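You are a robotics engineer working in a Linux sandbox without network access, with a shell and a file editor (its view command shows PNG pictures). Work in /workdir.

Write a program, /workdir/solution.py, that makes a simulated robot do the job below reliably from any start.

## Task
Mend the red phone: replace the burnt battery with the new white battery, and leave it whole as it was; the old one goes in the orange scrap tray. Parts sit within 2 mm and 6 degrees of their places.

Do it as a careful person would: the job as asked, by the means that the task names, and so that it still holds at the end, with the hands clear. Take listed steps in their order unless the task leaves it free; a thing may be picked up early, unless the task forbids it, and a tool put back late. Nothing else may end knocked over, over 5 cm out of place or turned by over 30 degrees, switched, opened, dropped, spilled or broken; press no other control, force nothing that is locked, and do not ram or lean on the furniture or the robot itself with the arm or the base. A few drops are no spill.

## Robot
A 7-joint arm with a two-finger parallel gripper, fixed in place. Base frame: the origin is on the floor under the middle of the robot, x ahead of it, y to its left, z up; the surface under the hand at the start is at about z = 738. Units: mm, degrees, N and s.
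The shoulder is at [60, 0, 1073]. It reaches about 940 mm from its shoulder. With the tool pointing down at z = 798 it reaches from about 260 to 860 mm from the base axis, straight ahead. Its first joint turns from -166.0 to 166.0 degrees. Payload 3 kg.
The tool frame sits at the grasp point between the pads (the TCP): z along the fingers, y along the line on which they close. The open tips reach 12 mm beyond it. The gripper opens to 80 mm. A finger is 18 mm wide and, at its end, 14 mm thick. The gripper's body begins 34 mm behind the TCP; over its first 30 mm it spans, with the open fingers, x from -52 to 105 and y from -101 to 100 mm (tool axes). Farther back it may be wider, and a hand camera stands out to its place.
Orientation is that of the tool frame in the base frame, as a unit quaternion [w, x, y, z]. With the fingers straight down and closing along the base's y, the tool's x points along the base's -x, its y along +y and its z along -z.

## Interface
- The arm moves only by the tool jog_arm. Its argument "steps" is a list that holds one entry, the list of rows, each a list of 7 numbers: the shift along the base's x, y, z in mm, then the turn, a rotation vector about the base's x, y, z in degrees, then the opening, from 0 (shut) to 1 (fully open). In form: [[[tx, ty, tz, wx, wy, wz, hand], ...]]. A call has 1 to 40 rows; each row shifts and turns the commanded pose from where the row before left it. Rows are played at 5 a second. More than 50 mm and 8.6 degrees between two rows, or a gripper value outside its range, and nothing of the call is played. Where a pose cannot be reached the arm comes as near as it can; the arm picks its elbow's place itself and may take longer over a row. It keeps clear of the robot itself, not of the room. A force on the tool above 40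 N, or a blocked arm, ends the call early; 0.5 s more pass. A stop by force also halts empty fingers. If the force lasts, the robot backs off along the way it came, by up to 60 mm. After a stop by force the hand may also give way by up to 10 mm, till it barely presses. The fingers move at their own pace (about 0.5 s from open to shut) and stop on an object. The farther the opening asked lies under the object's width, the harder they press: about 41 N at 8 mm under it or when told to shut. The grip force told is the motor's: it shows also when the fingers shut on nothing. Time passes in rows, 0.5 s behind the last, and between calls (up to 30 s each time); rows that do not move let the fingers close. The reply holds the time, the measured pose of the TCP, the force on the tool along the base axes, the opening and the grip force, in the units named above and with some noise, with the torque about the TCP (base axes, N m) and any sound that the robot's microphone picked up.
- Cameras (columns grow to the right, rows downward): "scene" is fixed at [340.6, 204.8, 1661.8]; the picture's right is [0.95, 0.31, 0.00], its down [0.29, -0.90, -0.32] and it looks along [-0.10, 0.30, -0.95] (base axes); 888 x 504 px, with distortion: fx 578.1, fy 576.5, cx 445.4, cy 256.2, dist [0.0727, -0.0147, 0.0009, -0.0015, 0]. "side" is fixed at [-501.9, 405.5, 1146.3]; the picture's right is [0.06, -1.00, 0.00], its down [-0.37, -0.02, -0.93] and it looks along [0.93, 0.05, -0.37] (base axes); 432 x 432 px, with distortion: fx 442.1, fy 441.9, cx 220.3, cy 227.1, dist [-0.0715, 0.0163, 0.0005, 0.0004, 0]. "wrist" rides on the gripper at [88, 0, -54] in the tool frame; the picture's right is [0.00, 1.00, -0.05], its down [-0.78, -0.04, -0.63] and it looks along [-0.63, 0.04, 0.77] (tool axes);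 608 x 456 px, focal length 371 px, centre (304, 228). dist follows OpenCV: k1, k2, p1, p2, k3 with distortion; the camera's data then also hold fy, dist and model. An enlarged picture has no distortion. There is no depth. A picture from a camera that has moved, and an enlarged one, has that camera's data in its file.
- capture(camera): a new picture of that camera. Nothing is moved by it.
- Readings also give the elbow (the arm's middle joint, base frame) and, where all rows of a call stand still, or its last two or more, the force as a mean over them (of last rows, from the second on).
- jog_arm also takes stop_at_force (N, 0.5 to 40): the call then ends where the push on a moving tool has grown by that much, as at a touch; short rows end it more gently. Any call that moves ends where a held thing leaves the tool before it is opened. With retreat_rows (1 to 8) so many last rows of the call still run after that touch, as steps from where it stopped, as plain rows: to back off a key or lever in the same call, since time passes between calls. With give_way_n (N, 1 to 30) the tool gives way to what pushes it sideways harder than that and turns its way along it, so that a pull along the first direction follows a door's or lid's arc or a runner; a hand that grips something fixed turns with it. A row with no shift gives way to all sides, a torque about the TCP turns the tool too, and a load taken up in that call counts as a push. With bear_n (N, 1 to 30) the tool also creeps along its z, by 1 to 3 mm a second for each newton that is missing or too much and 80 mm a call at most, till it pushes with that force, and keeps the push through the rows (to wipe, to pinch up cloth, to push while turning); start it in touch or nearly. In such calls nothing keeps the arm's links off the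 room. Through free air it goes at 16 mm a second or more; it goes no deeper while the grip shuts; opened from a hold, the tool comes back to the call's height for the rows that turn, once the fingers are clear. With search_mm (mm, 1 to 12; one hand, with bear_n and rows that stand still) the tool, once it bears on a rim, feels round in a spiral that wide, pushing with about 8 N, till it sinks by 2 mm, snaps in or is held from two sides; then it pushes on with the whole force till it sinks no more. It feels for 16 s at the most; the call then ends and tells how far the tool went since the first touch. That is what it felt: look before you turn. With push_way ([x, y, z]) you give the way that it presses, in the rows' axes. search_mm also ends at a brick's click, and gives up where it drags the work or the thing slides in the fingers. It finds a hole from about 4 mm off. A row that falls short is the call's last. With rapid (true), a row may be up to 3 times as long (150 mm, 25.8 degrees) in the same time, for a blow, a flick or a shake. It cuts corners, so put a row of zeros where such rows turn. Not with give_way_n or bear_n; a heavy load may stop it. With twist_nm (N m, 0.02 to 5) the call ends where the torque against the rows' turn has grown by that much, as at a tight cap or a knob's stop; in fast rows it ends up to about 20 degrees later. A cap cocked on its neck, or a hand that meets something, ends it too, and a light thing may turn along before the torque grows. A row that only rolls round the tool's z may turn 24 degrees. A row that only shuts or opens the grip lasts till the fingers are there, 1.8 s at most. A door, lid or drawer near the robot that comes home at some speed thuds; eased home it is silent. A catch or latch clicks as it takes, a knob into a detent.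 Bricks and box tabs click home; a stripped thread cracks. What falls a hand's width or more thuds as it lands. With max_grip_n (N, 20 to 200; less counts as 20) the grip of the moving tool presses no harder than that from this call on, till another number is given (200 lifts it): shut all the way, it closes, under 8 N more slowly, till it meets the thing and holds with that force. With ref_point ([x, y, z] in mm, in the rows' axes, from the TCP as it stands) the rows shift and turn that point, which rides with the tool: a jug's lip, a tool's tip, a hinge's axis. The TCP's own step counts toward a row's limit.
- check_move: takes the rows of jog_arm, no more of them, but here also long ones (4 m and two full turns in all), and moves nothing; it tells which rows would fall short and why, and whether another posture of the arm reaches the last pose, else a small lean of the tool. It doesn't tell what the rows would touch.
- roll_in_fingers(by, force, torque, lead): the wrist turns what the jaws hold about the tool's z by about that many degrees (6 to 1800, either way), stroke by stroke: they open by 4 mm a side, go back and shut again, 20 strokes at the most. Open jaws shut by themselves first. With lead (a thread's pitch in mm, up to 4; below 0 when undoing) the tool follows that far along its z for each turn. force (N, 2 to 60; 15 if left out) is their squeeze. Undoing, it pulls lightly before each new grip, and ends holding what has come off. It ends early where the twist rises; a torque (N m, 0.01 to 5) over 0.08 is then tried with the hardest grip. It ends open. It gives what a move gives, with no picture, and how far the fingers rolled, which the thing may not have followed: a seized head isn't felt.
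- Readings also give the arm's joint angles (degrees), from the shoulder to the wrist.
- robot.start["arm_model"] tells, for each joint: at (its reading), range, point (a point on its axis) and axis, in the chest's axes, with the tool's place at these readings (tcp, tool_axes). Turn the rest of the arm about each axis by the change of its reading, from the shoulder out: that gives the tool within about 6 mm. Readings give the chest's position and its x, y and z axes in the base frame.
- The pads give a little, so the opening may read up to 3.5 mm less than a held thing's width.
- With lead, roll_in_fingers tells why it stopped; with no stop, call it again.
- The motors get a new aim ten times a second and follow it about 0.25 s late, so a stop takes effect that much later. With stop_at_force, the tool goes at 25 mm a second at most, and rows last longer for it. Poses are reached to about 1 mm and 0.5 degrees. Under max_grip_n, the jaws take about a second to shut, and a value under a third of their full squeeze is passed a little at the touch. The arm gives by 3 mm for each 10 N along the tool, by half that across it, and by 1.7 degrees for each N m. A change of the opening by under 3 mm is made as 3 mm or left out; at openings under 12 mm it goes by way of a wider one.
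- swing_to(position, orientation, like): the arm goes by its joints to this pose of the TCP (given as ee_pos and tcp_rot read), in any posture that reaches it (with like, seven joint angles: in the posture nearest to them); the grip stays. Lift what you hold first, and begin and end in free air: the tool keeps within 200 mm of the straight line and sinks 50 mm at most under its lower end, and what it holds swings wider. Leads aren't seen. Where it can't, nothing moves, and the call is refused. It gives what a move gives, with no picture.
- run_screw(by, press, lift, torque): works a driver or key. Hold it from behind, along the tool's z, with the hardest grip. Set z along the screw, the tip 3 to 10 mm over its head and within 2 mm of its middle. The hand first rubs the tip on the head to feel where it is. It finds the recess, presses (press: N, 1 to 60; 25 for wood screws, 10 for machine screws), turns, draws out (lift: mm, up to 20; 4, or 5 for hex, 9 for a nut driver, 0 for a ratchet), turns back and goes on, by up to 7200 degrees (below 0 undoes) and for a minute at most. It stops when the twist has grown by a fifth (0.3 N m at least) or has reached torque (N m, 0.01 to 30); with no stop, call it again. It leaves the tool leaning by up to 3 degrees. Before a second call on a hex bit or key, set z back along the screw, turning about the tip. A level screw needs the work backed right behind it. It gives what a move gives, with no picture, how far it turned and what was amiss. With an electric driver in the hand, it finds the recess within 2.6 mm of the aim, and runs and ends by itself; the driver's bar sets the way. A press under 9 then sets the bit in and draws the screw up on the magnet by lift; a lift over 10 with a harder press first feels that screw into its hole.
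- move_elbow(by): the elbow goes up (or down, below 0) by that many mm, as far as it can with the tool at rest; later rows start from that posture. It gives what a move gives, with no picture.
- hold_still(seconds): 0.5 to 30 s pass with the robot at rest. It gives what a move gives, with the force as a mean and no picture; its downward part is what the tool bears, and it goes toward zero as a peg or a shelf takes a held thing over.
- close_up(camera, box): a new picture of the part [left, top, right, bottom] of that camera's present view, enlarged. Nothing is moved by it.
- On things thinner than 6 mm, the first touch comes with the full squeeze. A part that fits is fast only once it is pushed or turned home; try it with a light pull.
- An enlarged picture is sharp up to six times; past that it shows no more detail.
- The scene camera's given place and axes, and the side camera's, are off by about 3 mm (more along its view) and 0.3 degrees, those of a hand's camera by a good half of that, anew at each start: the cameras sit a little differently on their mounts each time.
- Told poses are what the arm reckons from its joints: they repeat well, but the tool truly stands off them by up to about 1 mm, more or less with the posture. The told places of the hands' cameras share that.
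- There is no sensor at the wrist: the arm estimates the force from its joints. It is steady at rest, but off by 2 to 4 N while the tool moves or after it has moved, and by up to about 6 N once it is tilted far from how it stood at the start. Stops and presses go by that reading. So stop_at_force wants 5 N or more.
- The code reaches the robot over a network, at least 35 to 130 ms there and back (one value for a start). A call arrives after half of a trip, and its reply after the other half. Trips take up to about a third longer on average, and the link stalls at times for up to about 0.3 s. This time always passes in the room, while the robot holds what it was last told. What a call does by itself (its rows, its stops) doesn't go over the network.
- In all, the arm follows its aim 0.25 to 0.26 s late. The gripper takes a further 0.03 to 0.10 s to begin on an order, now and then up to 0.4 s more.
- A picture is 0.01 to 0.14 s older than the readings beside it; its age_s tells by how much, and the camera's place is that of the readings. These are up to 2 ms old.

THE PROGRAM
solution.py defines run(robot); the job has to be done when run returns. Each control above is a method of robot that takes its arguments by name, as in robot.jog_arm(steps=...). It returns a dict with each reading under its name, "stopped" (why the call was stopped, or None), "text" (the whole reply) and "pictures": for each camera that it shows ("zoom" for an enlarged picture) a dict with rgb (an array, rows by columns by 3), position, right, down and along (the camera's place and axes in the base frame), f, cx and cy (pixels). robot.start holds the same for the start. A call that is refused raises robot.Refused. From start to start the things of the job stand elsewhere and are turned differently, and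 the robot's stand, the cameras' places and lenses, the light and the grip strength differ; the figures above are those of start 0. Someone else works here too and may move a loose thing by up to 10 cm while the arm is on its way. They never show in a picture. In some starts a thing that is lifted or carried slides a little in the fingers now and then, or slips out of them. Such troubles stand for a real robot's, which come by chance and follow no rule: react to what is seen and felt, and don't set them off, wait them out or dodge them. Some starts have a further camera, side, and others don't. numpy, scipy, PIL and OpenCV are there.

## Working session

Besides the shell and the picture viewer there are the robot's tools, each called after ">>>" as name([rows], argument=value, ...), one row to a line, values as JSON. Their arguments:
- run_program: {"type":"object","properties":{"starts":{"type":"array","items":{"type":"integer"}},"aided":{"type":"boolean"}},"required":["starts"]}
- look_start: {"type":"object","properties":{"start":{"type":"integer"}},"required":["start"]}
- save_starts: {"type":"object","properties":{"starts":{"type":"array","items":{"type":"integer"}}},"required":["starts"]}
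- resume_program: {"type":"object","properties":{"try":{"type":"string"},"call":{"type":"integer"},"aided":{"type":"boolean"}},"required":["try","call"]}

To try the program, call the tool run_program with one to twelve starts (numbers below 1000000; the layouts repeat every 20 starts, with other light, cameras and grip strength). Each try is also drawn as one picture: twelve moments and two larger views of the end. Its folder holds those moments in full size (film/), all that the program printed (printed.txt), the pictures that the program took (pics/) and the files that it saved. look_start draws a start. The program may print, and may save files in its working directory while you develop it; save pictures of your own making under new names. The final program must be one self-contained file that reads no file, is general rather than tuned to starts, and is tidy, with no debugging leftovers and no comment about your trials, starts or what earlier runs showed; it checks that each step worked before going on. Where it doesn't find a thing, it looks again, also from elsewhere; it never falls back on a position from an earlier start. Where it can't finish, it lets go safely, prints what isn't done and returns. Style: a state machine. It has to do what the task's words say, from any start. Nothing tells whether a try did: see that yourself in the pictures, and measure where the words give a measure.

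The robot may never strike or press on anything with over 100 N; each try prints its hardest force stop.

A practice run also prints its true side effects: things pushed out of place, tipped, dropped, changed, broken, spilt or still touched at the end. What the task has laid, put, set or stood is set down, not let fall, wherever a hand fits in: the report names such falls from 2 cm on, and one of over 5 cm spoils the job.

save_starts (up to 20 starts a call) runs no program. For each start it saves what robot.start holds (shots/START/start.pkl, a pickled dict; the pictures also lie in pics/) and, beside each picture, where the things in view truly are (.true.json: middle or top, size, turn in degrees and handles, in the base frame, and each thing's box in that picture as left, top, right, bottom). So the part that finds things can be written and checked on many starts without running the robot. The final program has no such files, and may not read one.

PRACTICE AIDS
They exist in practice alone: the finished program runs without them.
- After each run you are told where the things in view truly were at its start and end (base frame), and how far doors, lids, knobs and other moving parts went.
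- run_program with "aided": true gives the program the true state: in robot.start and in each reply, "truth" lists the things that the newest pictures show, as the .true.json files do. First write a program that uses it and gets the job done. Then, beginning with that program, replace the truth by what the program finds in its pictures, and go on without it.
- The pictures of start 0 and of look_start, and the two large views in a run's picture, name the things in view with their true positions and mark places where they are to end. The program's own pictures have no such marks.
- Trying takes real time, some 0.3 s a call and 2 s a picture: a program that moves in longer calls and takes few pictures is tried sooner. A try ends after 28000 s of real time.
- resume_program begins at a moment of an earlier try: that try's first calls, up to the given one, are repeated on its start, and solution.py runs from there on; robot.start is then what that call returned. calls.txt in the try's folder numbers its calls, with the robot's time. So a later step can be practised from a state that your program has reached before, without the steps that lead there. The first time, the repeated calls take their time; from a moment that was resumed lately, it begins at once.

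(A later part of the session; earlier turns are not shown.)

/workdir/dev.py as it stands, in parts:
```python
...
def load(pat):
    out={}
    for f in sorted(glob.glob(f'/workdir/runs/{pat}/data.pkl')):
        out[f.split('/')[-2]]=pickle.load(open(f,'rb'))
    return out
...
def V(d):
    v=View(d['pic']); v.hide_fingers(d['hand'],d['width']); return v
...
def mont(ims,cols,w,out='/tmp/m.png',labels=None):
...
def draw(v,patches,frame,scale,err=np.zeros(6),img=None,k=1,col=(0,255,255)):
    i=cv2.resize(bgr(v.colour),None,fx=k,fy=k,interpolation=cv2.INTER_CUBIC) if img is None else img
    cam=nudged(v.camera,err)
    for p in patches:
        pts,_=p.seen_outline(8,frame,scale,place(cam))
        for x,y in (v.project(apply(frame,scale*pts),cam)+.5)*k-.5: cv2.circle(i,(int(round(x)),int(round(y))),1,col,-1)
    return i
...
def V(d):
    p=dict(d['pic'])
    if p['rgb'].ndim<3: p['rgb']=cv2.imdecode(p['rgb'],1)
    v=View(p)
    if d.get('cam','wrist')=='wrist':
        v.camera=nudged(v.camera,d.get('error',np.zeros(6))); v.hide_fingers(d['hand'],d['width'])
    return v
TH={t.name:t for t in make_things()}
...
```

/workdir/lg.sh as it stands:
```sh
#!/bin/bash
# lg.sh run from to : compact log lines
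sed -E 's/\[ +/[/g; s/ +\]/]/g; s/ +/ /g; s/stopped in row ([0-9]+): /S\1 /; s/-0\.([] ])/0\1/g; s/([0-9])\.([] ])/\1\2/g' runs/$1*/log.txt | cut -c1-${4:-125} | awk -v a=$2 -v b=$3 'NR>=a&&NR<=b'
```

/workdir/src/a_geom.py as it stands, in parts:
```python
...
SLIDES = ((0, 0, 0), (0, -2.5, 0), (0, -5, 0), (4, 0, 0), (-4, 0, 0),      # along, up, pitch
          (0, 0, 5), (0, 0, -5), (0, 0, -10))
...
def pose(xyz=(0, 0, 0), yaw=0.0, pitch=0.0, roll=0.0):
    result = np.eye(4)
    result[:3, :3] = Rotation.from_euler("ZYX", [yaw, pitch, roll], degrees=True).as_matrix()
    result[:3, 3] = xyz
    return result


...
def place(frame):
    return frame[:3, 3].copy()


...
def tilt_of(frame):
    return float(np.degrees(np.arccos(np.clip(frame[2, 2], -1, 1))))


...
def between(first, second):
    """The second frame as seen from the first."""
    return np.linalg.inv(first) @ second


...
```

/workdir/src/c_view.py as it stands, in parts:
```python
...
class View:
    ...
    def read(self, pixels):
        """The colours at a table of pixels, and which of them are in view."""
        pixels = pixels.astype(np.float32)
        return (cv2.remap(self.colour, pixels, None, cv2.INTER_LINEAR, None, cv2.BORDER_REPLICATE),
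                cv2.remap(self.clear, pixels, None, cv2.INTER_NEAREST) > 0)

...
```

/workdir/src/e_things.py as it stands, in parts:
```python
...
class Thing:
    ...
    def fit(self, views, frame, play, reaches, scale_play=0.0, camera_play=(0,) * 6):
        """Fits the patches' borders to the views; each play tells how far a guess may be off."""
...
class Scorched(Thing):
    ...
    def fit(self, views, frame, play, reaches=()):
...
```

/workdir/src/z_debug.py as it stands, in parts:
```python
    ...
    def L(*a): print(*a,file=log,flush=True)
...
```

```bash
cd /workdir && ./lg.sh 055_start172 236 440 130 | grep -v "PIC\|spot_tray"
```

```text
 157 290.8 [-160 -44.7 12.8][179.7 0.2 -0.3] F [-1 -0.8 1.9] w 80.0 0.1 J35,18,-30 
 159 292.2 [-159.8 -79.6 12.7][179.7 0.1 -0.2] F [0.2 -1.3 0] w 80.0 0.1 J32,18,-26 
 sight link 0.91 [-158.8 -44.6 -26.4][0 0 1] s 0.978 0.1s
 wants_dragging False [-120.7 -44.6 -26.4][-180 0 0] open 21.1 slant 0.0 depth 3.1 cost 184 0.0s
grip orange ribbon link
 161 294.0 [-120.3 -44.8 12][179.8 0.1 -0.2] F [-0.7 0.4 0.6] w 31.0 0.0 J32,18,-32 
 162 296.6 [-121 -44.2 -22.2][179.8 0 -0.3] F [1.5 0.1 -0.1] w 21.0 0.2 J37,16,-30 
 163 297.7 [-120.7 -44.3 -22.3][179.8 0 -0.2] F [1.4 0.1 0.1] w 21.0 0.0 J37,16,-30 
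 164 301.3 [-120.4 -44.4 -29.4][179.8 0 -0.2] F [-2 -0.7 0.6] w 21.0 0.2 J38,15,-30 S15 touch; the commanded pose now l 
 165 302.4 [-120.4 -44.5 -29.3][179.8 0 -0.2] F [-2.1 -0.1 -0.1] w 12.2 14.6 J38,15,-30 
 166 303.4 [-120.4 -44.5 -29.3][179.8 0 -0.2] F [-2.1 -0.2 -0.1] w 11.9 29.6 J38,15,-30 
lift orange ribbon link
 167 306.8 [-120.2 -44.5 -13.9][179.8 0 -0.2] F [-1.3 -2.4 0.1] w 11.9 29.6 J36,16,-31 
 check_hold [41.4 0.1 1.8][-179.9 0.4 -0.1] True 0.5s
 169 308.9 [-120.9 -44.5 13.6][179.8 0 -0.2] F [-1.6 -0.7 0.9] w 11.9 29.7 J32,18,-32 
insert orange ribbon link
 170 310.3 [-122.5 -33.4 13.7][-165.3 0.6 -0.3] F [0.5 0.1 -0.8] w 11.9 29.9 J33,21,-45 
 171 312.5 [42.5 10.5 13.5][-164.8 0.6 -0.3] F [0.5 0.2 0.3] w 11.9 29.7 J27,20,-62 
 172 313.8 [44.4 0.2 13.7][-179.9 0.7 0] F [0.1 -0.3 0.5] w 11.9 30.2 J25,17,-49 
 check_hold [43.7 0.5 0.5][179.9 0.9 0.3] True 0.7s
 174 315.8 [46.2 0.9 13.9][-179.9 0.7 0] F [0.2 0 0.2] w 11.9 30.0 J25,17,-50 
 175 316.9 [46.6 0 13.7][-179.9 0.7 0] F [0.9 0.1 0] w 11.9 29.9 J25,17,-50 
 176 318.1 [46.8 0.7 13.8][-179.9 0.7 0] F [0.4 0.2 0.1] w 11.9 30.0 J25,17,-50 
 177 322.0 [46.9 1 -4.6][-179.8 1.4 0.3] F [-0.7 -0.9 2.5] w 11.9 30.0 J28,15,-48 S16 touch; the commanded pose now l 
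 178 323.1 [46.8 1.3 -4.7][-179.9 1.1 0.1] F [0.8 -0.2 5.1] w 11.9 30.0 J28,15,-48 
 lay orange ribbon link -2.1 0.0s
 179 324.3 [47.2 0.6 -4.6][-179.9 1.3 0.2] F [0.3 -0.6 0.3] w 11.9 29.9 J28,15,-48 
 180 325.4 [47.2 0.6 -4.6][-179.9 1.3 0.2] F [0.3 -0.5 0.2] w 20.9 0.0 J28,15,-48 
 181 326.6 [47.1 0.6 1.9][-179.9 1.3 0.2] F [0.3 -0.4 0.7] w 20.9 0.0 J27,16,-48 
press orange ribbon link
 182 328.0 [3 -0.2 2.4][179.8 0.3 -0.2] F [-1.3 -0.9 -0.8] w 0.0 0.0 J29,17,-44 
 183 330.3 [2.8 0 -1.9][179.8 0.3 -0.2] F [-1 -0.7 -0.5] w 0.0 0.1 J30,16,-44 S9 touch; the commanded pose now li 
 184 331.5 [2.8 0.3 -2][179.8 0.3 -0.2] F [-1.8 -1.7 4.2] w 0.0 0.3 J30,16,-44 
 185 332.6 [2.8 0.4 -2.1][179.8 0.2 -0.3] F [-0.6 -0.8 6] w 0.0 0.2 J30,16,-44 
 186 333.8 [2.8 0.4 -2.1][179.8 0.2 -0.3] F [-1.3 -1.4 8.4] w 0.0 0.0 J30,16,-44 
 187 335.0 [2.8 0.4 -2.1][179.8 0.2 -0.3] F [-2 -2 10.7] w 0.0 0.1 J30,16,-44 
 188 336.1 [2.8 0.4 -2.1][179.8 0.1 -0.4] F [-2.9 -2.5 13.1] w 0.0 0.1 J30,16,-44 
 189 337.3 [2.8 0.4 -2.2][179.8 0.1 -0.4] F [-3.5 -3.2 15.7] w 0.0 0.2 J30,16,-44 
 190 338.5 [2.8 0.3 -2.2][179.8 0.1 -0.6] F [-2.6 -2.7 19.5] w 0.0 0.5 J30,16,-44 
 191 339.6 [2.8 0.3 -2.2][179.8 0.1 -0.6] F [-3.3 -3.3 21.9] w 0.0 0.2 J30,16,-44 
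 192 340.8 [2.8 0.3 -2.2][179.8 0 -0.7] F [-2.7 -0.5 23.4] w 0.0 0.4 J30,16,-44 
 193 342.0 [2.8 0.3 -2.3][179.8 0 -0.7] F [-3.4 -1.1 25.8] w 0.0 0.2 J30,16,-44 
 194 343.1 [2.8 0.3 -2.3][179.8 0 -0.7] F [-3.1 -3.5 28.3] w 0.0 0.2 J30,16,-44 
 195 345.7 [2.7 0.4 -2][179.8 0.2 -0.2] F [-2.1 -1.5 4.6] w 0.0 0.1 J30,16,-44 
 196 346.9 [2.9 0.1 5.2][179.8 0.2 -0.2] F [-0.2 -1.3 -1.3] w 0.0 0.1 J29,17,-44 
TROUBLE it stands 0.8 mm proud
orange ribbon link, press: it stands 0.8 mm proud
recover orange ribbon link
 197 348.2 [3 0 15.5][179.8 0.2 -0.2] F [-0.6 0.5 1] w 0.0 0.0 J27,18,-45 
begin_job orange ribbon link
locate orange ribbon link
 198 349.4 [3.3 0 35.2][179.8 -0.2 0] F [-1.9 -0.2 1.6] w 80.0 0.0 J24,20,-47 
 200 350.9 [3.3 -34.8 35][179.8 -0.2 0] F [-0.5 -1.7 -0.7] w 80.0 0.1 J21,21,-45 
 sight link 0.85 [8.3 1.1 -2.5][0.6 0.3 2] s 0.978 0.1s
 wants_dragging False [-34.7 0.7 -2.5][-179.4 0 0] open 14.7 slant 0.0 depth 6.5 cost 96 0.0s
grip orange ribbon link
 202 352.5 [-34.7 0.5 35.5][-179.4 0.2 0] F [-1 -0.1 1.4] w 38.0 0.1 J27,20,-44 
 203 355.0 [-34.9 0.8 1.7][-179.4 0.2 0] F [-0.9 -1.3 -0.5] w 14.0 0.0 J32,18,-42 
 204 356.2 [-34.9 0.8 1.8][-179.4 0.2 -0.1] F [-0.9 -1.4 -0.4] w 14.0 0.1 J32,18,-42 
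 205 359.2 [-34.4 0.8 -3.5][-179.4 0.2 -0.1] F [-0.2 -0.1 0.3] w 14.0 0.1 J32,17,-42 S12 touch; the commanded pose now l 
TROUBLE a finger landed on something
orange ribbon link, grip: a finger landed on something
recover orange ribbon link
 206 360.5 [-34.7 0.8 12.4][-179.4 0.2 -0.1] F [-0.2 0.6 -0.5] w 14.0 0.1 J30,18,-42 
begin_job orange ribbon link
locate orange ribbon link
 207 361.9 [8.8 1.6 37.1][-179.3 0.2 -0.2] F [-1.9 -0.1 1.1] w 80.0 0.2 J24,20,-48 
 209 363.4 [9.2 -33.9 37][-179.3 0.2 -0.2] F [-0.7 1.5 0.6] w 80.0 0.0 J21,21,-46 
 sight link 0.90 [8.6 1 -2.3][0.6 0.2 0.7] s 0.978 0.1s
 wants_dragging False [46.7 1.4 -2.3][-179.4 0 0] open 14.7 slant 0.0 depth 6.7 cost 249 0.0s
grip orange ribbon link
 211 365.0 [46.9 1.4 37][-179.6 0.1 -0.1] F [0.7 0.4 -0.3] w 38.0 0.0 J22,20,-52 
 212 367.8 [46.3 1.4 1.4][-179.6 0.1 -0.1] F [-1.1 -0.6 0.6] w 14.0 0.0 J27,17,-49 
 213 368.9 [46.4 1.3 1.5][-179.6 0.1 -0.1] F [-1.2 -0.6 0.7] w 14.0 0.0 J27,17,-49 
 214 372.4 [46.4 1.9 -4.7][-179.6 0.1 -0.1] F [-1.3 -0.4 1.1] w 14.2 0.5 J28,16,-49 S15 touch; the commanded pose now l 
 215 373.9 [46.4 1.8 -4.7][-179.6 0.1 -0.1] F [-0.8 0 -0.2] w 12.2 15.1 J28,16,-49 
 216 374.9 [46.4 1.8 -4.7][-179.6 0.1 -0.1] F [-0.8 0 -0.3] w 11.8 40.0 J28,16,-49 
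lift orange ribbon link
 217 378.3 [46.7 1.3 10.8][-179.6 0.1 -0.1] F [-1.1 0.3 -0.2] w 11.8 40.4 J26,18,-50 
 check_hold [37.7 -0.8 9.1][180 10 0.3] False 0.7s
 219 380.2 [46.7 1.3 12.7][-179.6 0.1 -0.1] F [-2.2 1.1 0.4] w 11.8 39.9 J26,18,-50 
insert orange ribbon link
 220 381.6 [42.1 0 13.9][-180 9.9 0.1] F [-0.8 -1.3 0] w 11.8 39.5 J26,12,-40 
 check_hold [37 -1.1 10][-179.7 11.1 0.6] False 0.6s
orange ribbon link: it sits badly in the fingers
park orange ribbon link
 222 384.2 [41.1 9.8 14][-164.5 11 0.3] F [-2.7 -1.2 0.3] w 11.8 40.4 J27,13,-51 
 223 386.4 [-121.8 -35.8 13.9][-164.5 11 0.3] F [-0.9 0.1 1.6] w 11.8 39.9 J34,18,-38 
 224 387.7 [-120.6 -46.5 13.9][179.8 11 0.4] F [0.9 -0.7 0.6] w 11.8 40.4 J34,17,-26 
 check_hold [37.3 -1 9.6][-179.6 10.8 0.5] False 0.6s
 226 389.5 [-120.6 -46.5 13.8][179.8 11 0.4] F [0.9 -0.8 0.6] w 11.8 40.7 J34,17,-26 
 227 394.3 [-120.5 -46.3 -27.8][179.9 10.9 0.4] F [0.5 -1.7 1.4] w 11.8 40.4 J39,15,-24 S21 touch; the commanded pose now l 
 228 395.4 [-120.7 -45.9 -27.9][179.8 11 0.3] F [0.2 -2.2 4.7] w 11.8 39.9 J39,15,-24 
 lay orange ribbon link -0.3 0.0s
 229 396.6 [-120.7 -46 -27.8][179.8 11 0.4] F [0.5 -1.8 1.9] w 11.8 40.1 J39,15,-24 
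 230 397.8 [-120.7 -46 -27.8][179.9 10.9 0.4] F [0.7 -1.5 1.3] w 21.8 0.1 J39,15,-24 
 231 399.1 [-120.7 -46.5 -18.9][179.8 11 0.4] F [-0.6 0 0.9] w 21.8 0.0 J38,15,-24 
begin_job orange ribbon link
locate orange ribbon link
 232 400.7 [-120.6 -46.3 11.8][179.8 11 0.4] F [-0.4 -0.8 1.8] w 21.8 0.0 J34,17,-26 
 233 402.1 [-158.9 -44.7 15.3][-179.9 0 0] F [-0.7 -1.4 0.8] w 79.8 0.1 J35,21,-29 
 235 403.5 [-158.6 -79.9 14.6][-179.9 0 0] F [-0.3 0.2 1.6] w 79.8 0.0 J32,21,-26 
 sight link 0.93 [-158.6 -46 -26.1][0.1 -0.2 1] s 0.978 0.1s
 wants_dragging False [-120.4 -46 -26.1][-179.9 0 0] open 21.1 slant 0.0 depth 3.3 cost 184 0.0s
grip orange ribbon link
 237 405.1 [-120.2 -45.9 14.8][-179.9 -0.2 0] F [-1.9 -1.4 0.5] w 37.8 0.0 J32,21,-31 
 238 407.9 [-120.2 -45.7 -21.8][-179.9 -0.2 0] F [-0.1 -0.6 0.7] w 20.8 0.0 J37,18,-30 
 239 409.1 [-120 -45.8 -21.8][-179.9 -0.2 0] F [-0.1 -0.7 0.7] w 20.8 0.1 J37,18,-30 
 240 412.7 [-120.4 -45.9 -29.5][-179.9 -0.2 0] F [-1 -0.1 1.4] w 20.8 0.1 J38,17,-29 S15 touch; the commanded pose now l 
 241 413.8 [-120.4 -45.9 -29.5][-179.9 -0.2 0] F [-0.8 0 0.6] w 12.2 14.8 J38,17,-29 
 242 414.8 [-120.4 -45.9 -29.5][-179.9 -0.2 0] F [-0.8 0 0.7] w 11.8 39.9 J38,17,-29 
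lift orange ribbon link
 243 418.2 [-120.3 -46.5 -13.6][-179.9 -0.2 0] F [-1.2 -0.7 -0.2] w 11.8 39.5 J36,19,-30 
 check_hold [39.8 0.1 2.4][180 -0.2 -0.3] True 0.6s
 245 420.4 [-120.9 -45.7 13][-179.9 -0.2 0] F [-1.2 -0.3 -0.3] w 11.8 39.8 J32,21,-31 
insert orange ribbon link
 246 421.9 [-122.3 -35.3 13.1][-164.8 -0.1 -0.3] F [-1 1.4 0.2] w 11.8 40.0 J34,23,-45 
 247 424.1 [41.3 10.6 13][-164.2 -0.1 -0.3] F [-0.8 -1.1 -1.6] w 11.8 39.9 J28,22,-62 
 248 425.5 [42.8 0.2 13.3][-179.7 -0.1 0.1] F [0.3 0.4 0.4] w 11.8 40.4 J26,20,-48 
 check_hold [42.4 0.2 1.3][-179.9 0.3 0.2] True 0.7s
 250 427.4 [45.6 0.5 13.4][180 0.2 0.4] F [-1.2 -0.2 1.1] w 11.8 40.0 J26,20,-48 
 251 430.8 [45.4 0.4 -4.9][180 0.1 0.4] F [-1.4 -0.8 1.6] w 11.8 40.2 J29,18,-47 S14 touch; the commanded pose now l 
 252 432.0 [45.3 0.6 -4.9][179.8 0.3 0] F [-1.4 -1 5.4] w 11.8 40.1 J29,18,-46 
 lay orange ribbon link -1.1 0.0s
 253 433.1 [45.3 0.6 -4.8][180 0.6 0.1] F [-1.3 -1.4 1.6] w 11.8 40.0 J28,18,-46 
 254 434.3 [45.3 0.6 -4.8][180 0.6 0.1] F [-1.4 -1.3 1.3] w 21.8 0.1 J28,18,-46 
 255 435.5 [45.6 -0.2 3][180 0.6 0.1] F [-1.1 -0.2 1.9] w 21.8 0.2 J27,18,-47 
press orange ribbon link
 256 436.8 [3.2 -0.6 2.7][180 -0.1 -0.2] F [-2.5 -2.2 -0.5] w 0.0 0.0 J29,19,-43 
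 257 438.9 [3.4 -0.2 -1.9][180 -0.1 -0.2] F [-2.8 -1.7 3.2] w 0.0 0.4 J30,18,-43 S8 touch; the commanded pose now li 
 258 440.1 [3.4 -0.1 -1.9][180 -0.1 -0.2] F [-2.2 -1.3 1.7] w 0.0 0.0 J30,18,-43 
 259 441.3 [3.4 -0.1 -2][180 -0.1 -0.2] F [-3.8 -2.4 6.7] w 0.0 0.2 J30,18,-43 
 260 442.4 [3.4 -0.1 -2][180 -0.1 -0.3] F [-4.6 -3 9.2] w 0.0 0.1 J30,18,-43 
 261 443.6 [3.4 -0.1 -2][180 -0.1 -0.4] F [-2.8 -2.1 10.7] w 0.0 0.1 J30,18,-43 
 262 444.8 [3.4 -0.1 -2][180 -0.1 -0.4] F [-3.5 -2.7 13.2] w 0.0 0.2 J30,18,-43 
 263 445.9 [3.5 -0.1 -2.1][180 -0.1 -0.5] F [-1.7 -1.7 14.6] w 0.0 0.2 J30,18,-43 
 264 447.1 [3.5 -0.1 -2.1][180 -0.2 -0.6] F [-3.2 -2.9 19.5] w 0.0 0.1 J30,18,-43 
 265 448.2 [3.5 -0.1 -2.1][180 -0.2 -0.7] F [-1.5 -1.9 20.9] w 0.0 0.5 J30,18,-43 
 266 449.4 [3.5 -0.1 -2.1][180 -0.2 -0.7] F [-2.2 -2.5 23.4] w 0.0 0.1 J30,18,-42 
 267 450.6 [3.5 -0.1 -2.2][180 -0.2 -0.7] F [-3 -3.1 25.9] w 0.0 0.1 J30,18,-42 
 268 451.7 [3.5 -0.1 -2.2][180 -0.2 -0.7] F [-3.7 -3.8 28.2] w 0.0 0.6 J30,18,-42 
 269 454.1 [3.4 -0.1 -1.9][180 -0.2 -0.2] F [-3.2 -1.9 4.5] w 0.0 0.1 J30,18,-43 
 270 455.3 [3.1 -0.3 5.2][180 -0.2 -0.2] F [-0.7 -1.3 -0.6] w 0.0 0.1 J29,19,-44 
TROUBLE it stands 0.9 mm proud
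orange ribbon link, press: it stands 0.9 mm proud
recover orange ribbon link
 271 456.4 [3 0 14.9][180 -0.2 -0.2] F [-0.9 -1.5 -2.5] w 0.0 0.1 J28,20,-44 
begin_job orange ribbon link
locate orange ribbon link
 272 457.6 [3.1 0.7 36.2][180 -0.2 -0.2] F [-1.7 0.3 0.3] w 79.6 0.2 J25,22,-46 
 274 459.1 [2.7 -34.3 35.9][180 -0.2 -0.2] F [-0.6 -1.6 0.8] w 79.6 0.3 J21,23,-44 
 sight link 0.89 [6.5 0.8 -1.5][0.1 -0.1 1.3] s 0.978 0.1s
 wants_dragging False [-31.7 0.7 -1.5][-179.9 0 0] open 14.7 slant 0.0 depth 2.8 cost 81 0.0s
grip orange ribbon link
 276 460.9 [-31.6 0.4 35.5][180 -0.1 -0.3] F [-2.1 0.8 -0.5] w 31.1 0.1 J27,22,-42 
 277 463.4 [-31.8 0.9 2.9][180 0 -0.2] F [-1 -1.7 0] w 14.2 0.1 J32,19,-40 
 278 464.6 [-31.7 0.9 3][180 0 -0.2] F [-1.2 -1.7 -0.1] w 14.2 0.2 J32,19,-40 
 279 467.8 [-31.5 0.8 -4.2][180 0 -0.2] F [-1.1 -0.1 1.1] w 14.2 0.1 J32,19,-40 S13 touch; the commanded pose now l 
 280 468.7 [-31.5 0.8 -4.2][180 0 -0.2] F [-1.2 -0.3 0.9] w 12.1 19.8 J32,19,-40 
 281 469.7 [-31.5 0.8 -4.2][180 0 -0.2] F [-1.2 -0.3 0.9] w 11.8 40.3 J32,19,-40 
lift orange ribbon link
 282 473.1 [-31.6 0.9 11.8][180 0 -0.2] F [-0.2 2.5 0.8] w 11.8 40.0 J30,20,-41 
 check_hold [-37.9 -0.2 2.8][179.7 -0.4 -0.3] True 0.9s
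 284 475.2 [-31.8 0.7 12.5][180 0 -0.2] F [-0.6 2.6 0.6] w 11.8 40.3 J30,20,-41 
insert orange ribbon link
 285 476.4 [-34.4 -0.6 12.4][180 0 -0.2] F [0.4 1.1 0.9] w 11.8 40.2 J30,20,-40 
 check_hold [-37.9 0.2 2.9][179.9 -0.5 -0.4] True 0.7s
 287 478.3 [-34.9 0.3 12.5][180 -0.2 -0.6] F [-0.1 0.4 -0.1] w 11.8 40.6 J30,20,-40 
 288 481.4 [-34.8 0.1 -3.8][180 -0.2 -0.6] F [-1 -0.1 -1.5] w 11.8 40.0 J32,19,-39 S13 touch; the commanded pose now l 
 289 482.6 [-34.9 0.3 -3.8][180 -0.2 -0.7] F [-1.9 -1.1 2.8] w 11.8 40.0 J32,18,-39 
 lay orange ribbon link 1.6 0.0s
 290 483.8 [-34.8 0.3 -3.8][180 -0.2 -0.6] F [-1.1 -0.5 -1.8] w 11.8 39.9 J32,19,-39 
 291 484.7 [-35.2 0.2 -3.6][180 -0.5 -0.5] F [-0.6 -0.9 -1] w 21.8 0.0 J32,19,-40 
 292 486.1 [-34.8 -0.6 6][180 -0.5 -0.5] F [0.2 -1.3 1.8] w 21.8 0.0 J31,20,-40 
press orange ribbon link
 293 487.4 [2.9 -0.2 5.9][-179.9 -0.1 0.2] F [0.3 -1 0.7] w 0.0 0.0 J29,20,-44 
 294 489.7 [2.8 -0.3 -1.6][-179.9 -0.1 0.2] F [-0.2 -1.1 2.6] w 0.0 0.1 J30,19,-43 S9 touch; the commanded pose now li 
 295 490.9 [2.7 0 -1.8][-179.9 -0.1 0.2] F [-1 -1.6 7.1] w 0.0 0.0 J30,19,-43 
 296 492.1 [2.7 0.1 -1.9][-179.9 -0.1 0.2] F [-2.7 -1.1 9.6] w 0.0 0.0 J30,19,-43 
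 297 493.2 [2.7 0.1 -1.9][-179.9 -0.1 0.1] F [-1.3 -1.5 11.3] w 0.0 0.1 J30,19,-43 
 298 494.4 [2.8 0.2 -2][-179.9 -0.2 0] F [-2.4 -0.8 13.6] w 0.0 0.0 J30,19,-43 
 299 495.6 [2.5 -0.4 -3.1][-179.9 -0.1 0.1] F [-2.6 -2.5 14.4] w 0.0 0.1 J30,19,-43 snap 
 300 496.9 [2.5 -0.2 -3][-179.9 -0.1 0.2] F [-1.7 -0.7 7.5] w 0.0 0.0 J30,19,-43 
 301 498.1 [2.9 -0.3 4.8][-179.9 -0.1 0.2] F [0.2 -1.3 -0.6] w 0.0 0.1 J29,20,-44 
inspect orange ribbon link
 302 499.3 [3.1 0 12.2][-179.9 -0.1 0.2] F [-0.8 -0.6 -0.9] w 0.0 0.1 J28,20,-44 
```

```bash
cd /workdir && cat dev.py | head -60; ls runs | sed 's/_.*//' | uniq -c | tail -25 | tr '\n' ' '; nproc
```

```text
import pickle,glob,sys,time
exec(''.join(open(f).read() for f in sorted(glob.glob('/workdir/src/[a-y]*.py'))))
np.set_printoptions(precision=1,suppress=True,linewidth=200)
def load(pat):
    out={}
    for f in sorted(glob.glob(f'/workdir/runs/{pat}/data.pkl')):
        out[f.split('/')[-2]]=pickle.load(open(f,'rb'))
    return out
def TP(t): return pose(t['centre'][:2]+[t['foot_top_z'][1]],t['yaw'])
def V(d):
    v=View(d['pic']); v.hide_fingers(d['hand'],d['width']); return v
def bgr(c): return np.ascontiguousarray(np.clip(np.exp(c)-12,0,255).astype(np.uint8)[...,::-1])
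def mont(ims,cols,w,out='/tmp/m.png',labels=None):
    L=[]
    for k,i in enumerate(ims):
        s=w/i.shape[1]; i=cv2.resize(i,(w,int(i.shape[0]*s)),interpolation=cv2.INTER_AREA if s<1 else cv2.INTER_CUBIC)
        if labels: cv2.putText(i,str(labels[k]),(3,14),0,.45,(0,255,255),1)
        L.append(i)
    h=max(i.shape[0] for i in L); L=[cv2.copyMakeBorder(i,0,h-i.shape[0],0,0,0) for i in L]
    while len(L)%cols: L.append(L[0]*0)
    cv2.imwrite(out,np.vstack([np.hstack(L[k:k+cols]) for k in range(0,len(L),cols)]))
def draw(v,patches,frame,scale,err=np.zeros(6),img=None,k=1,col=(0,255,255)):
    i=cv2.resize(bgr(v.colour),None,fx=k,fy=k,interpolation=cv2.INTER_CUBIC) if img is None else img
    cam=nudged(v.camera,err)
    for p in patches:
        pts,_=p.seen_outline(8,frame,scale,place(cam))
        for x,y in (v.project(apply(frame,scale*pts),cam)+.5)*k-.5: cv2.circle(i,(int(round(x)),int(round(y))),1,col,-1)
    return i
def ruler(c,half,k=8,d=10):
    i=bgr(c); cx,cy=i.shape[1]//2,i.shape[0]//2
    for x in range(-(half[0]//d)*d,half[0]+1,d): cv2.line(i,(cx+k*x,0),(cx+k*x,12),(0,255,255)); cv2.putText(i,str(x),(cx-8+k*x,25),0,.4,(0,255,255))
    for x in range(-(half[1]//d)*d,half[1]+1,d): cv2.line(i,(0,cy+k*x),(12,cy+k*x),(0,255,255)); cv2.putText(i,str(x),(14,cy+4+k*x),0,.4,(0,255,255))
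    return i
def sides(v,patches,frame,scale,reach=1.2):
    """mean outward miss in mm per side (+x,+y,-x,-y) of each patch"""
    out=[]
    for p in patches:
        pts,pix,ac,_=trace(v,v.camera,p,frame,scale,reach)
        P,N=p.seen_outline(12,frame,scale,place(v.camera))
        m=np.full(48,np.nan)
        for q,x,a in zip(pts,pix,ac):
            k=np.argmin(np.linalg.norm(P-q,axis=1)); u=v.project(apply(frame,scale*q))
            m[k]=((x-u)@a)/((v.project(apply(frame,scale*q+N[k]))-u)@a)
        out+=[np.nanmedian(r) if np.isfinite(r).any() else np.nan for r in m.reshape(4,12)]
    return np.array(out)
import json
def PV(path):
    j=json.load(open(path[:-4]+'.json')); j['rgb']=cv2.imread(path)[...,::-1]
    return View({k:(np.array(x) if isinstance(x,list) else x) for k,x in j.items()})
def V(d):
    p=dict(d['pic'])
    if p['rgb'].ndim<3: p['rgb']=cv2.imdecode(p['rgb'],1)
    v=View(p)
    if d.get('cam','wrist')=='wrist':
        v.camera=nudged(v.camera,d.get('error',np.zeros(6))); v.hide_fingers(d['hand'],d['width'])
    return v
TH={t.name:t for t in make_things()}
JOB=['red back cover','black inner cover','orange ribbon link','burnt battery','white battery','orange ribbon link','black inner cover','red back cover']
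def show(d,frame=None,k=1):
    v=V(d); n=JOB[d['job']]; f,seat,s=d['things'][n]
      2 029       2 030       1 033      10 034      12 035      12 036       1 037      12 038       1 039       8 040       1 041       1 042       1 043      12 044      10 045       8 046       1 047       1 048       1 049       1 050       1 051       1 052       1 053       1 054      12 055 2
```

```bash
cd /workdir && cat > /tmp/a.py <<'EOF'
from dev import *
R={}
for r in ('034','035','038','044','046','055'):
    for f in sorted(glob.glob(f'/workdir/runs/{r}*/data.pkl')):
        D=pickle.load(open(f,'rb')); first=None
        for i,d in enumerate(D):
            if d['held'] is None: first=None; continue
            if d['part']!='orange ribbon link': continue
            if first is None: first=d['held']
            t=d['truth'].get(d['part'])
            if not t: continue
            d['first']=first; d['run']=f.split('/')[-2]
            R[(d['run'],d['n'])]=d
pickle.dump(R,open('/tmp/L.pkl','wb'))
print(len(R))
for (run,n),d in R.items():
    t=d['truth'][d['part']]; s=d['things'][d['part']][2]
    c=between(d['hand'],pose(np.array(t['centre'],float)+(0,0,1.55*s)))[:3,3]
    if d['first'][0,3]>0 or abs(c[0]-d['first'][0,3])>1.3:
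        print(run,n,d['state'],'first',place(d['first']),'prev',place(d['held']),'true',c,'tilt',t['tilt'])
EOF
python3 -c "exec(open('/tmp/a.py').read())"
```

```text
269
038_start125 185 park first [-40.1  -0.    4.1] prev [-39.8   0.7  -2.5] true [-37.8   1.2  -2.4] tilt 1
038_start125 203 lift first [-40.2  -0.1   3.7] prev [-40.2  -0.1   3.7] true [-38.9   0.5   3.6] tilt 0
038_start129 169 lift first [-40.1   0.1   2.1] prev [-40.1   0.1   2.1] true [-41.4  -0.4   2.4] tilt 1
038_start131 203 lift first [-37.6   0.8   7. ] prev [-37.6   0.8   7. ] true [-39.5   0.4   8. ] tilt 16
038_start132 80 lift first [38.6  0.1  2.3] prev [38.6  0.1  2.3] true [38.2  0.1  2.3] tilt 1
038_start132 85 park first [38.6  0.1  2.3] prev [37.7  0.1  3.2] true [38.2  0.2  1.9] tilt 0
044_start1 94 lift first [-39.5  -0.3   1.9] prev [-39.5  -0.3   1.9] true [-40.9  -0.6   2.8] tilt 1
044_start1 193 insert first [-39.8   0.5   2.8] prev [-40.2  -0.1   3.5] true [-41.6  -0.2   3.3] tilt 1
044_start147 204 insert first [-39.7   0.5   2.7] prev [-40.4   0.2   3. ] true [-41.4   0.1   2.8] tilt 0
044_start152 112 lift first [38.6  0.3  1.8] prev [38.6  0.3  1.8] true [38.4 -0.9  2.9] tilt 1
044_start152 117 park first [38.6  0.3  1.8] prev [38.4 -0.   3.4] true [38.6 -1.3  2.2] tilt 0
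044_start152 195 lift first [38.3 -0.2  3. ] prev [38.3 -0.2  3. ] true [37.9 -1.1  3.2] tilt 0
044_start152 200 insert first [38.3 -0.2  3. ] prev [38.5 -0.5  4.5] true [37.6 -0.5  3.5] tilt 1
046_start167 275 lift first [45.   0.3  4. ] prev [45.   0.3  4. ] true [45.5  0.7  3.7] tilt 2
046_start167 280 insert first [45.   0.3  4. ] prev [44.4  0.6  5.3] true [44.9  0.8  3.9] tilt 3
046_start171 150 park first [-38.5   0.5   3.2] prev [-40.6   0.2   3.2] true [-40.5   0.5   2.9] tilt 3
055_start172 86 lift first [38.1 -0.1  2.2] prev [38.1 -0.1  2.2] true [38.7 -0.3  2.6] tilt 1
055_start172 91 park first [38.1 -0.1  2.2] prev [40.  -0.9  5.3] true [38.4 -0.5  2.9] tilt 6
055_start172 168 lift first [38.4  0.2  2.9] prev [38.4  0.2  2.9] true [38.9  0.3  2.8] tilt 0
055_start172 173 insert first [38.4  0.2  2.9] prev [41.4  0.1  1.8] true [38.8  0.3  3.7] tilt 1
055_start172 218 lift first [37.9  0.5  2.5] prev [37.9  0.5  2.5] true [37.9 -0.5  3.2] tilt 0
055_start172 221 insert first [37.9  0.5  2.5] prev [37.7 -0.8  9.1] true [38.6  0.   2.7] tilt 10
055_start172 225 park first [37.9  0.5  2.5] prev [37.  -1.1 10. ] true [37.7  0.4  3.2] tilt 11
055_start172 244 lift first [38.3 -0.   3.3] prev [38.3 -0.   3.3] true [38.9  0.   3.4] tilt 0
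055_start172 249 insert first [38.3 -0.   3.3] prev [39.8  0.1  2.4] true [39.3 -0.   3.6] tilt 0
055_start174 182 lift first [-38.7  -0.    2.7] prev [-38.7  -0.    2.7] true [-40.5   0.1   3. ] tilt 1
```

```bash
cd /workdir && cat > /tmp/a.py <<'EOF'
from dev import *
R=pickle.load(open('/tmp/L.pkl','rb'))
ims=[];lab=[]
for k in [('055_start172',168),('055_start172',173),('055_start172',218),('055_start172',249),('044_start152',200),('055_start172',286)]:
    d=R[k]; v=V(d); s=d['things'][d['part']][2]
    i=draw(v,TH[d['part']].patches,d['hand']@d['first'],s,k=2)
    m=cv2.resize(v.clear,None,fx=2,fy=2,interpolation=0); i[m==0]//=2
    ims.append(i[300:912,300:916]); lab.append(k)
mont(ims,3,520,labels=lab)
EOF
python3 -c "exec(open('/tmp/a.py').read())"
```

```text
(no output)
```

View /tmp/m.png

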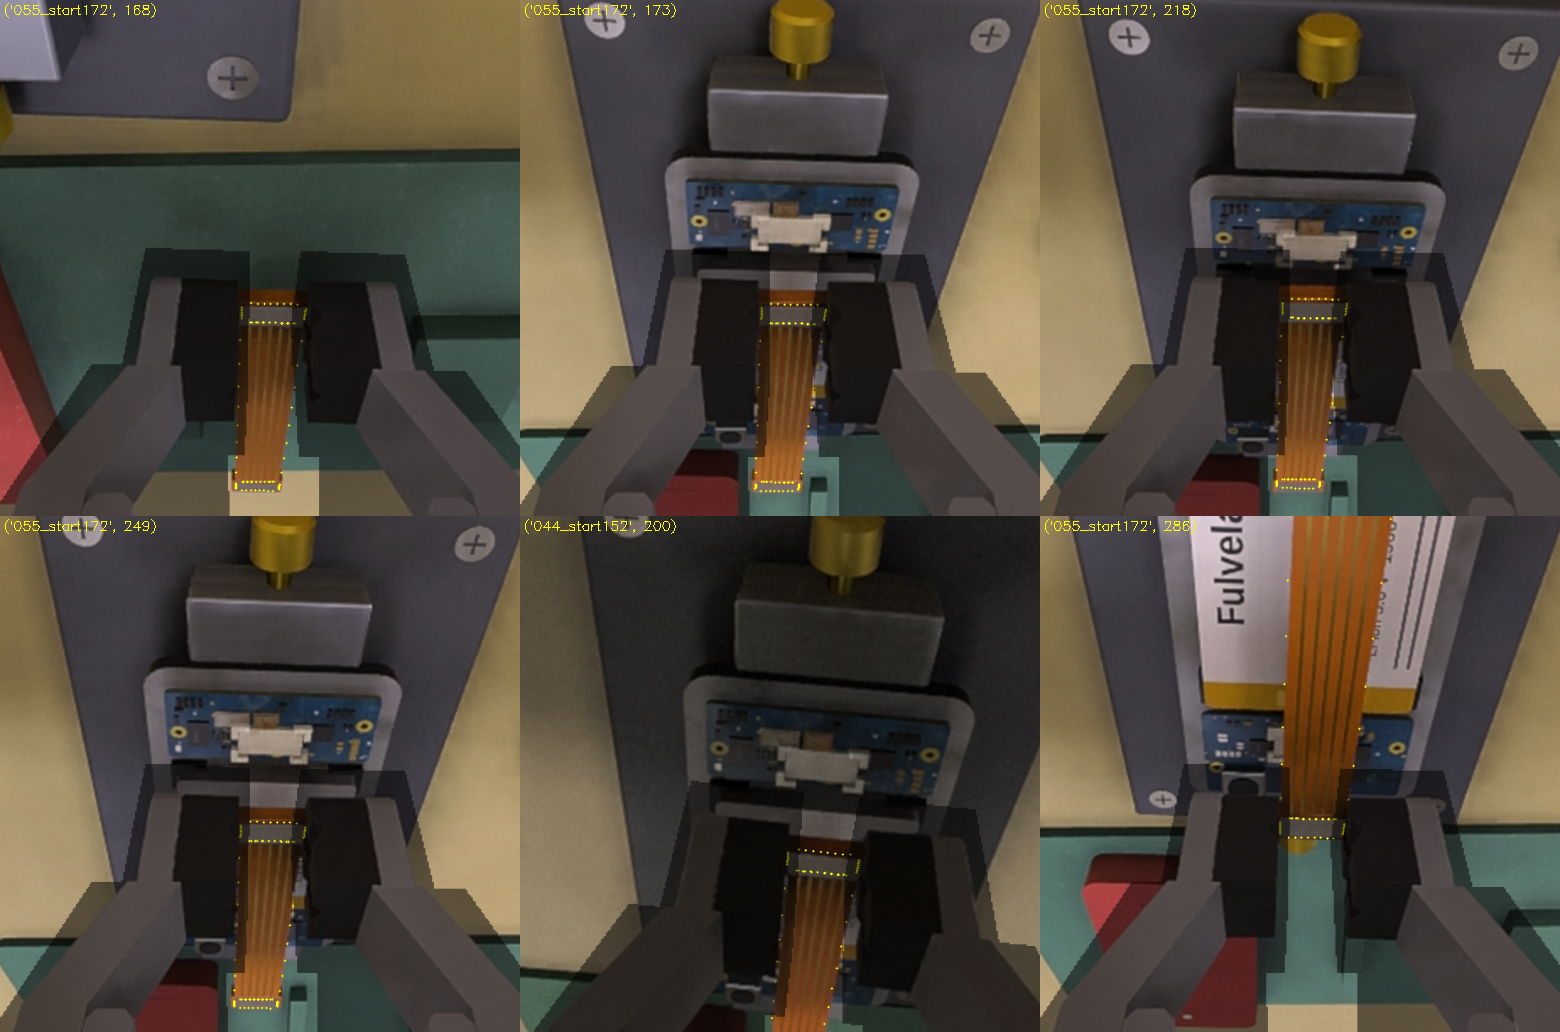

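```bash
cd /workdir && cat > /tmp/a.py <<'EOF'
from dev import *
R=pickle.load(open('/tmp/L.pkl','rb'))
P=TH['orange ribbon link']; out={}
for k,d in R.items():
    t=d['truth'][d['part']]; P.scale=s=d['things'][d['part']][2]; v=V(d)
    c=between(d['hand'],pose(np.array(t['centre'],float)+(0,0,1.55*s)))[:3,3]
    held=d['first']; turn=180*(held[0,0]<0); pitch=np.degrees(np.arcsin(held[0,2]))
    squared = pose(place(held) * (1, 0, 1), pitch=pitch) @ pose(yaw=-turn)
    G=[held]+[pose((x,0,z),pitch=p)@squared for x,z,p in SLIDES]
    M=[P.fit([v],d['hand']@g,(2,.5,2,1,1.5,.7),(2.5,1.5,1,.7)) for g in G]
    out[k]=(c,t['tilt'],held,[(m.score,between(d['hand'],m.frame)) for m in M])
pickle.dump(out,open('/tmp/L2.pkl','wb'))
EOF
time python3 -c "exec(open('/tmp/a.py').read())"
cat > /tmp/b.py <<'EOF'
from dev import *
out=pickle.load(open('/tmp/L2.pkl','rb'))
for k,(c,tilt,held,M) in out.items():
    b=int(np.argmax([s+0.03*(i==0) for i,(s,f) in enumerate(M)]))
    if held[0,3]>0 or (b and np.abs(place(M[b][1])-place(M[0][1])).max()>1):
        print(k[0][:3],k[0][9:],k[1],'AWAY' if held[0,3]>0 else '','true',c,tilt,'| 0: %.2f'%M[0][0],place(M[0][1])-c,'%.0f'%tilt_of(M[0][1]),'| %d: %.2f'%(b,M[b][0]),place(M[b][1])-c,'%.0f'%tilt_of(M[b][1]))
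EOF
python3 -c "exec(open('/tmp/b.py').read())"
```

```text
038 132 80 AWAY true [38.2  0.1  2.3] 1 | 0: 0.94 [-0.5  0.   0.9] 1 | 0: 0.94 [-0.5  0.   0.9] 1
038 132 85 AWAY true [38.2  0.2  1.9] 0 | 0: 0.94 [-0.2 -0.1  1.5] 1 | 0: 0.94 [-0.2 -0.1  1.5] 1
044 152 112 AWAY true [38.4 -0.9  2.9] 1 | 0: 0.99 [0.  0.9 0.6] 2 | 0: 0.99 [0.  0.9 0.6] 2
044 152 117 AWAY true [38.6 -1.3  2.2] 0 | 0: 0.99 [-0.3  1.   1.1] 2 | 0: 0.99 [-0.3  1.   1.1] 2
044 152 195 AWAY true [37.9 -1.1  3.2] 0 | 0: 1.00 [0.5 0.6 1.3] 1 | 0: 1.00 [0.5 0.6 1.3] 1
044 152 200 AWAY true [37.6 -0.5  3.5] 1 | 0: 0.99 [1.  0.3 0.5] 1 | 0: 0.99 [1.  0.3 0.5] 1
046 167 275 AWAY true [45.5  0.7  3.7] 2 | 0: 0.98 [-1.1 -0.1  1.5] 2 | 0: 0.98 [-1.1 -0.1  1.5] 2
046 167 280 AWAY true [44.9  0.8  3.9] 3 | 0: 0.98 [-0.6 -0.9  1.4] 2 | 0: 0.98 [-0.6 -0.9  1.4] 2
055 172 86 AWAY true [38.7 -0.3  2.6] 1 | 0: 0.84 [-1.3 -0.3  0.6] 1 | 8: 0.90 [ 1.3 -0.5  2.7] 7
055 172 91 AWAY true [38.4 -0.5  2.9] 6 | 0: 0.95 [-0.2  0.2  0.2] 1 | 0: 0.95 [-0.2  0.2  0.2] 1
055 172 168 AWAY true [38.9  0.3  2.8] 0 | 0: 0.97 [ 2.5 -0.2 -1. ] 0 | 0: 0.97 [ 2.5 -0.2 -1. ] 0
055 172 173 AWAY true [38.8  0.3  3.7] 1 | 0: 0.82 [ 3.   0.1 -2.2] 1 | 0: 0.82 [ 3.   0.1 -2.2] 1
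055 172 218 AWAY true [37.9 -0.5  3.2] 0 | 0: 0.84 [ 3.7  1.2 -1.8] 1 | 8: 0.90 [-0.2 -0.2  6. ] 10
055 172 221 AWAY true [38.6  0.   2.7] 10 | 0: 0.81 [ 3.2  0.5 -1.6] 1 | 8: 0.93 [-1.3 -1.   7. ] 11
055 172 225 AWAY true [37.7  0.4  3.2] 11 | 0: 0.97 [ 3.1 -0.  -1.7] 1 | 0: 0.97 [ 3.1 -0.  -1.7] 1
055 172 244 AWAY true [38.9  0.   3.4] 0 | 0: 0.94 [ 0.9  0.  -1. ] 0 | 0: 0.94 [ 0.9  0.  -1. ] 0
055 172 249 AWAY true [39.3 -0.   3.6] 0 | 0: 0.79 [ 1.7  0.1 -1.6] 0 | 0: 0.79 [ 1.7  0.1 -1.6] 0
real	2m59.423s
user	2m59.263s
sys	0m0.320s
```

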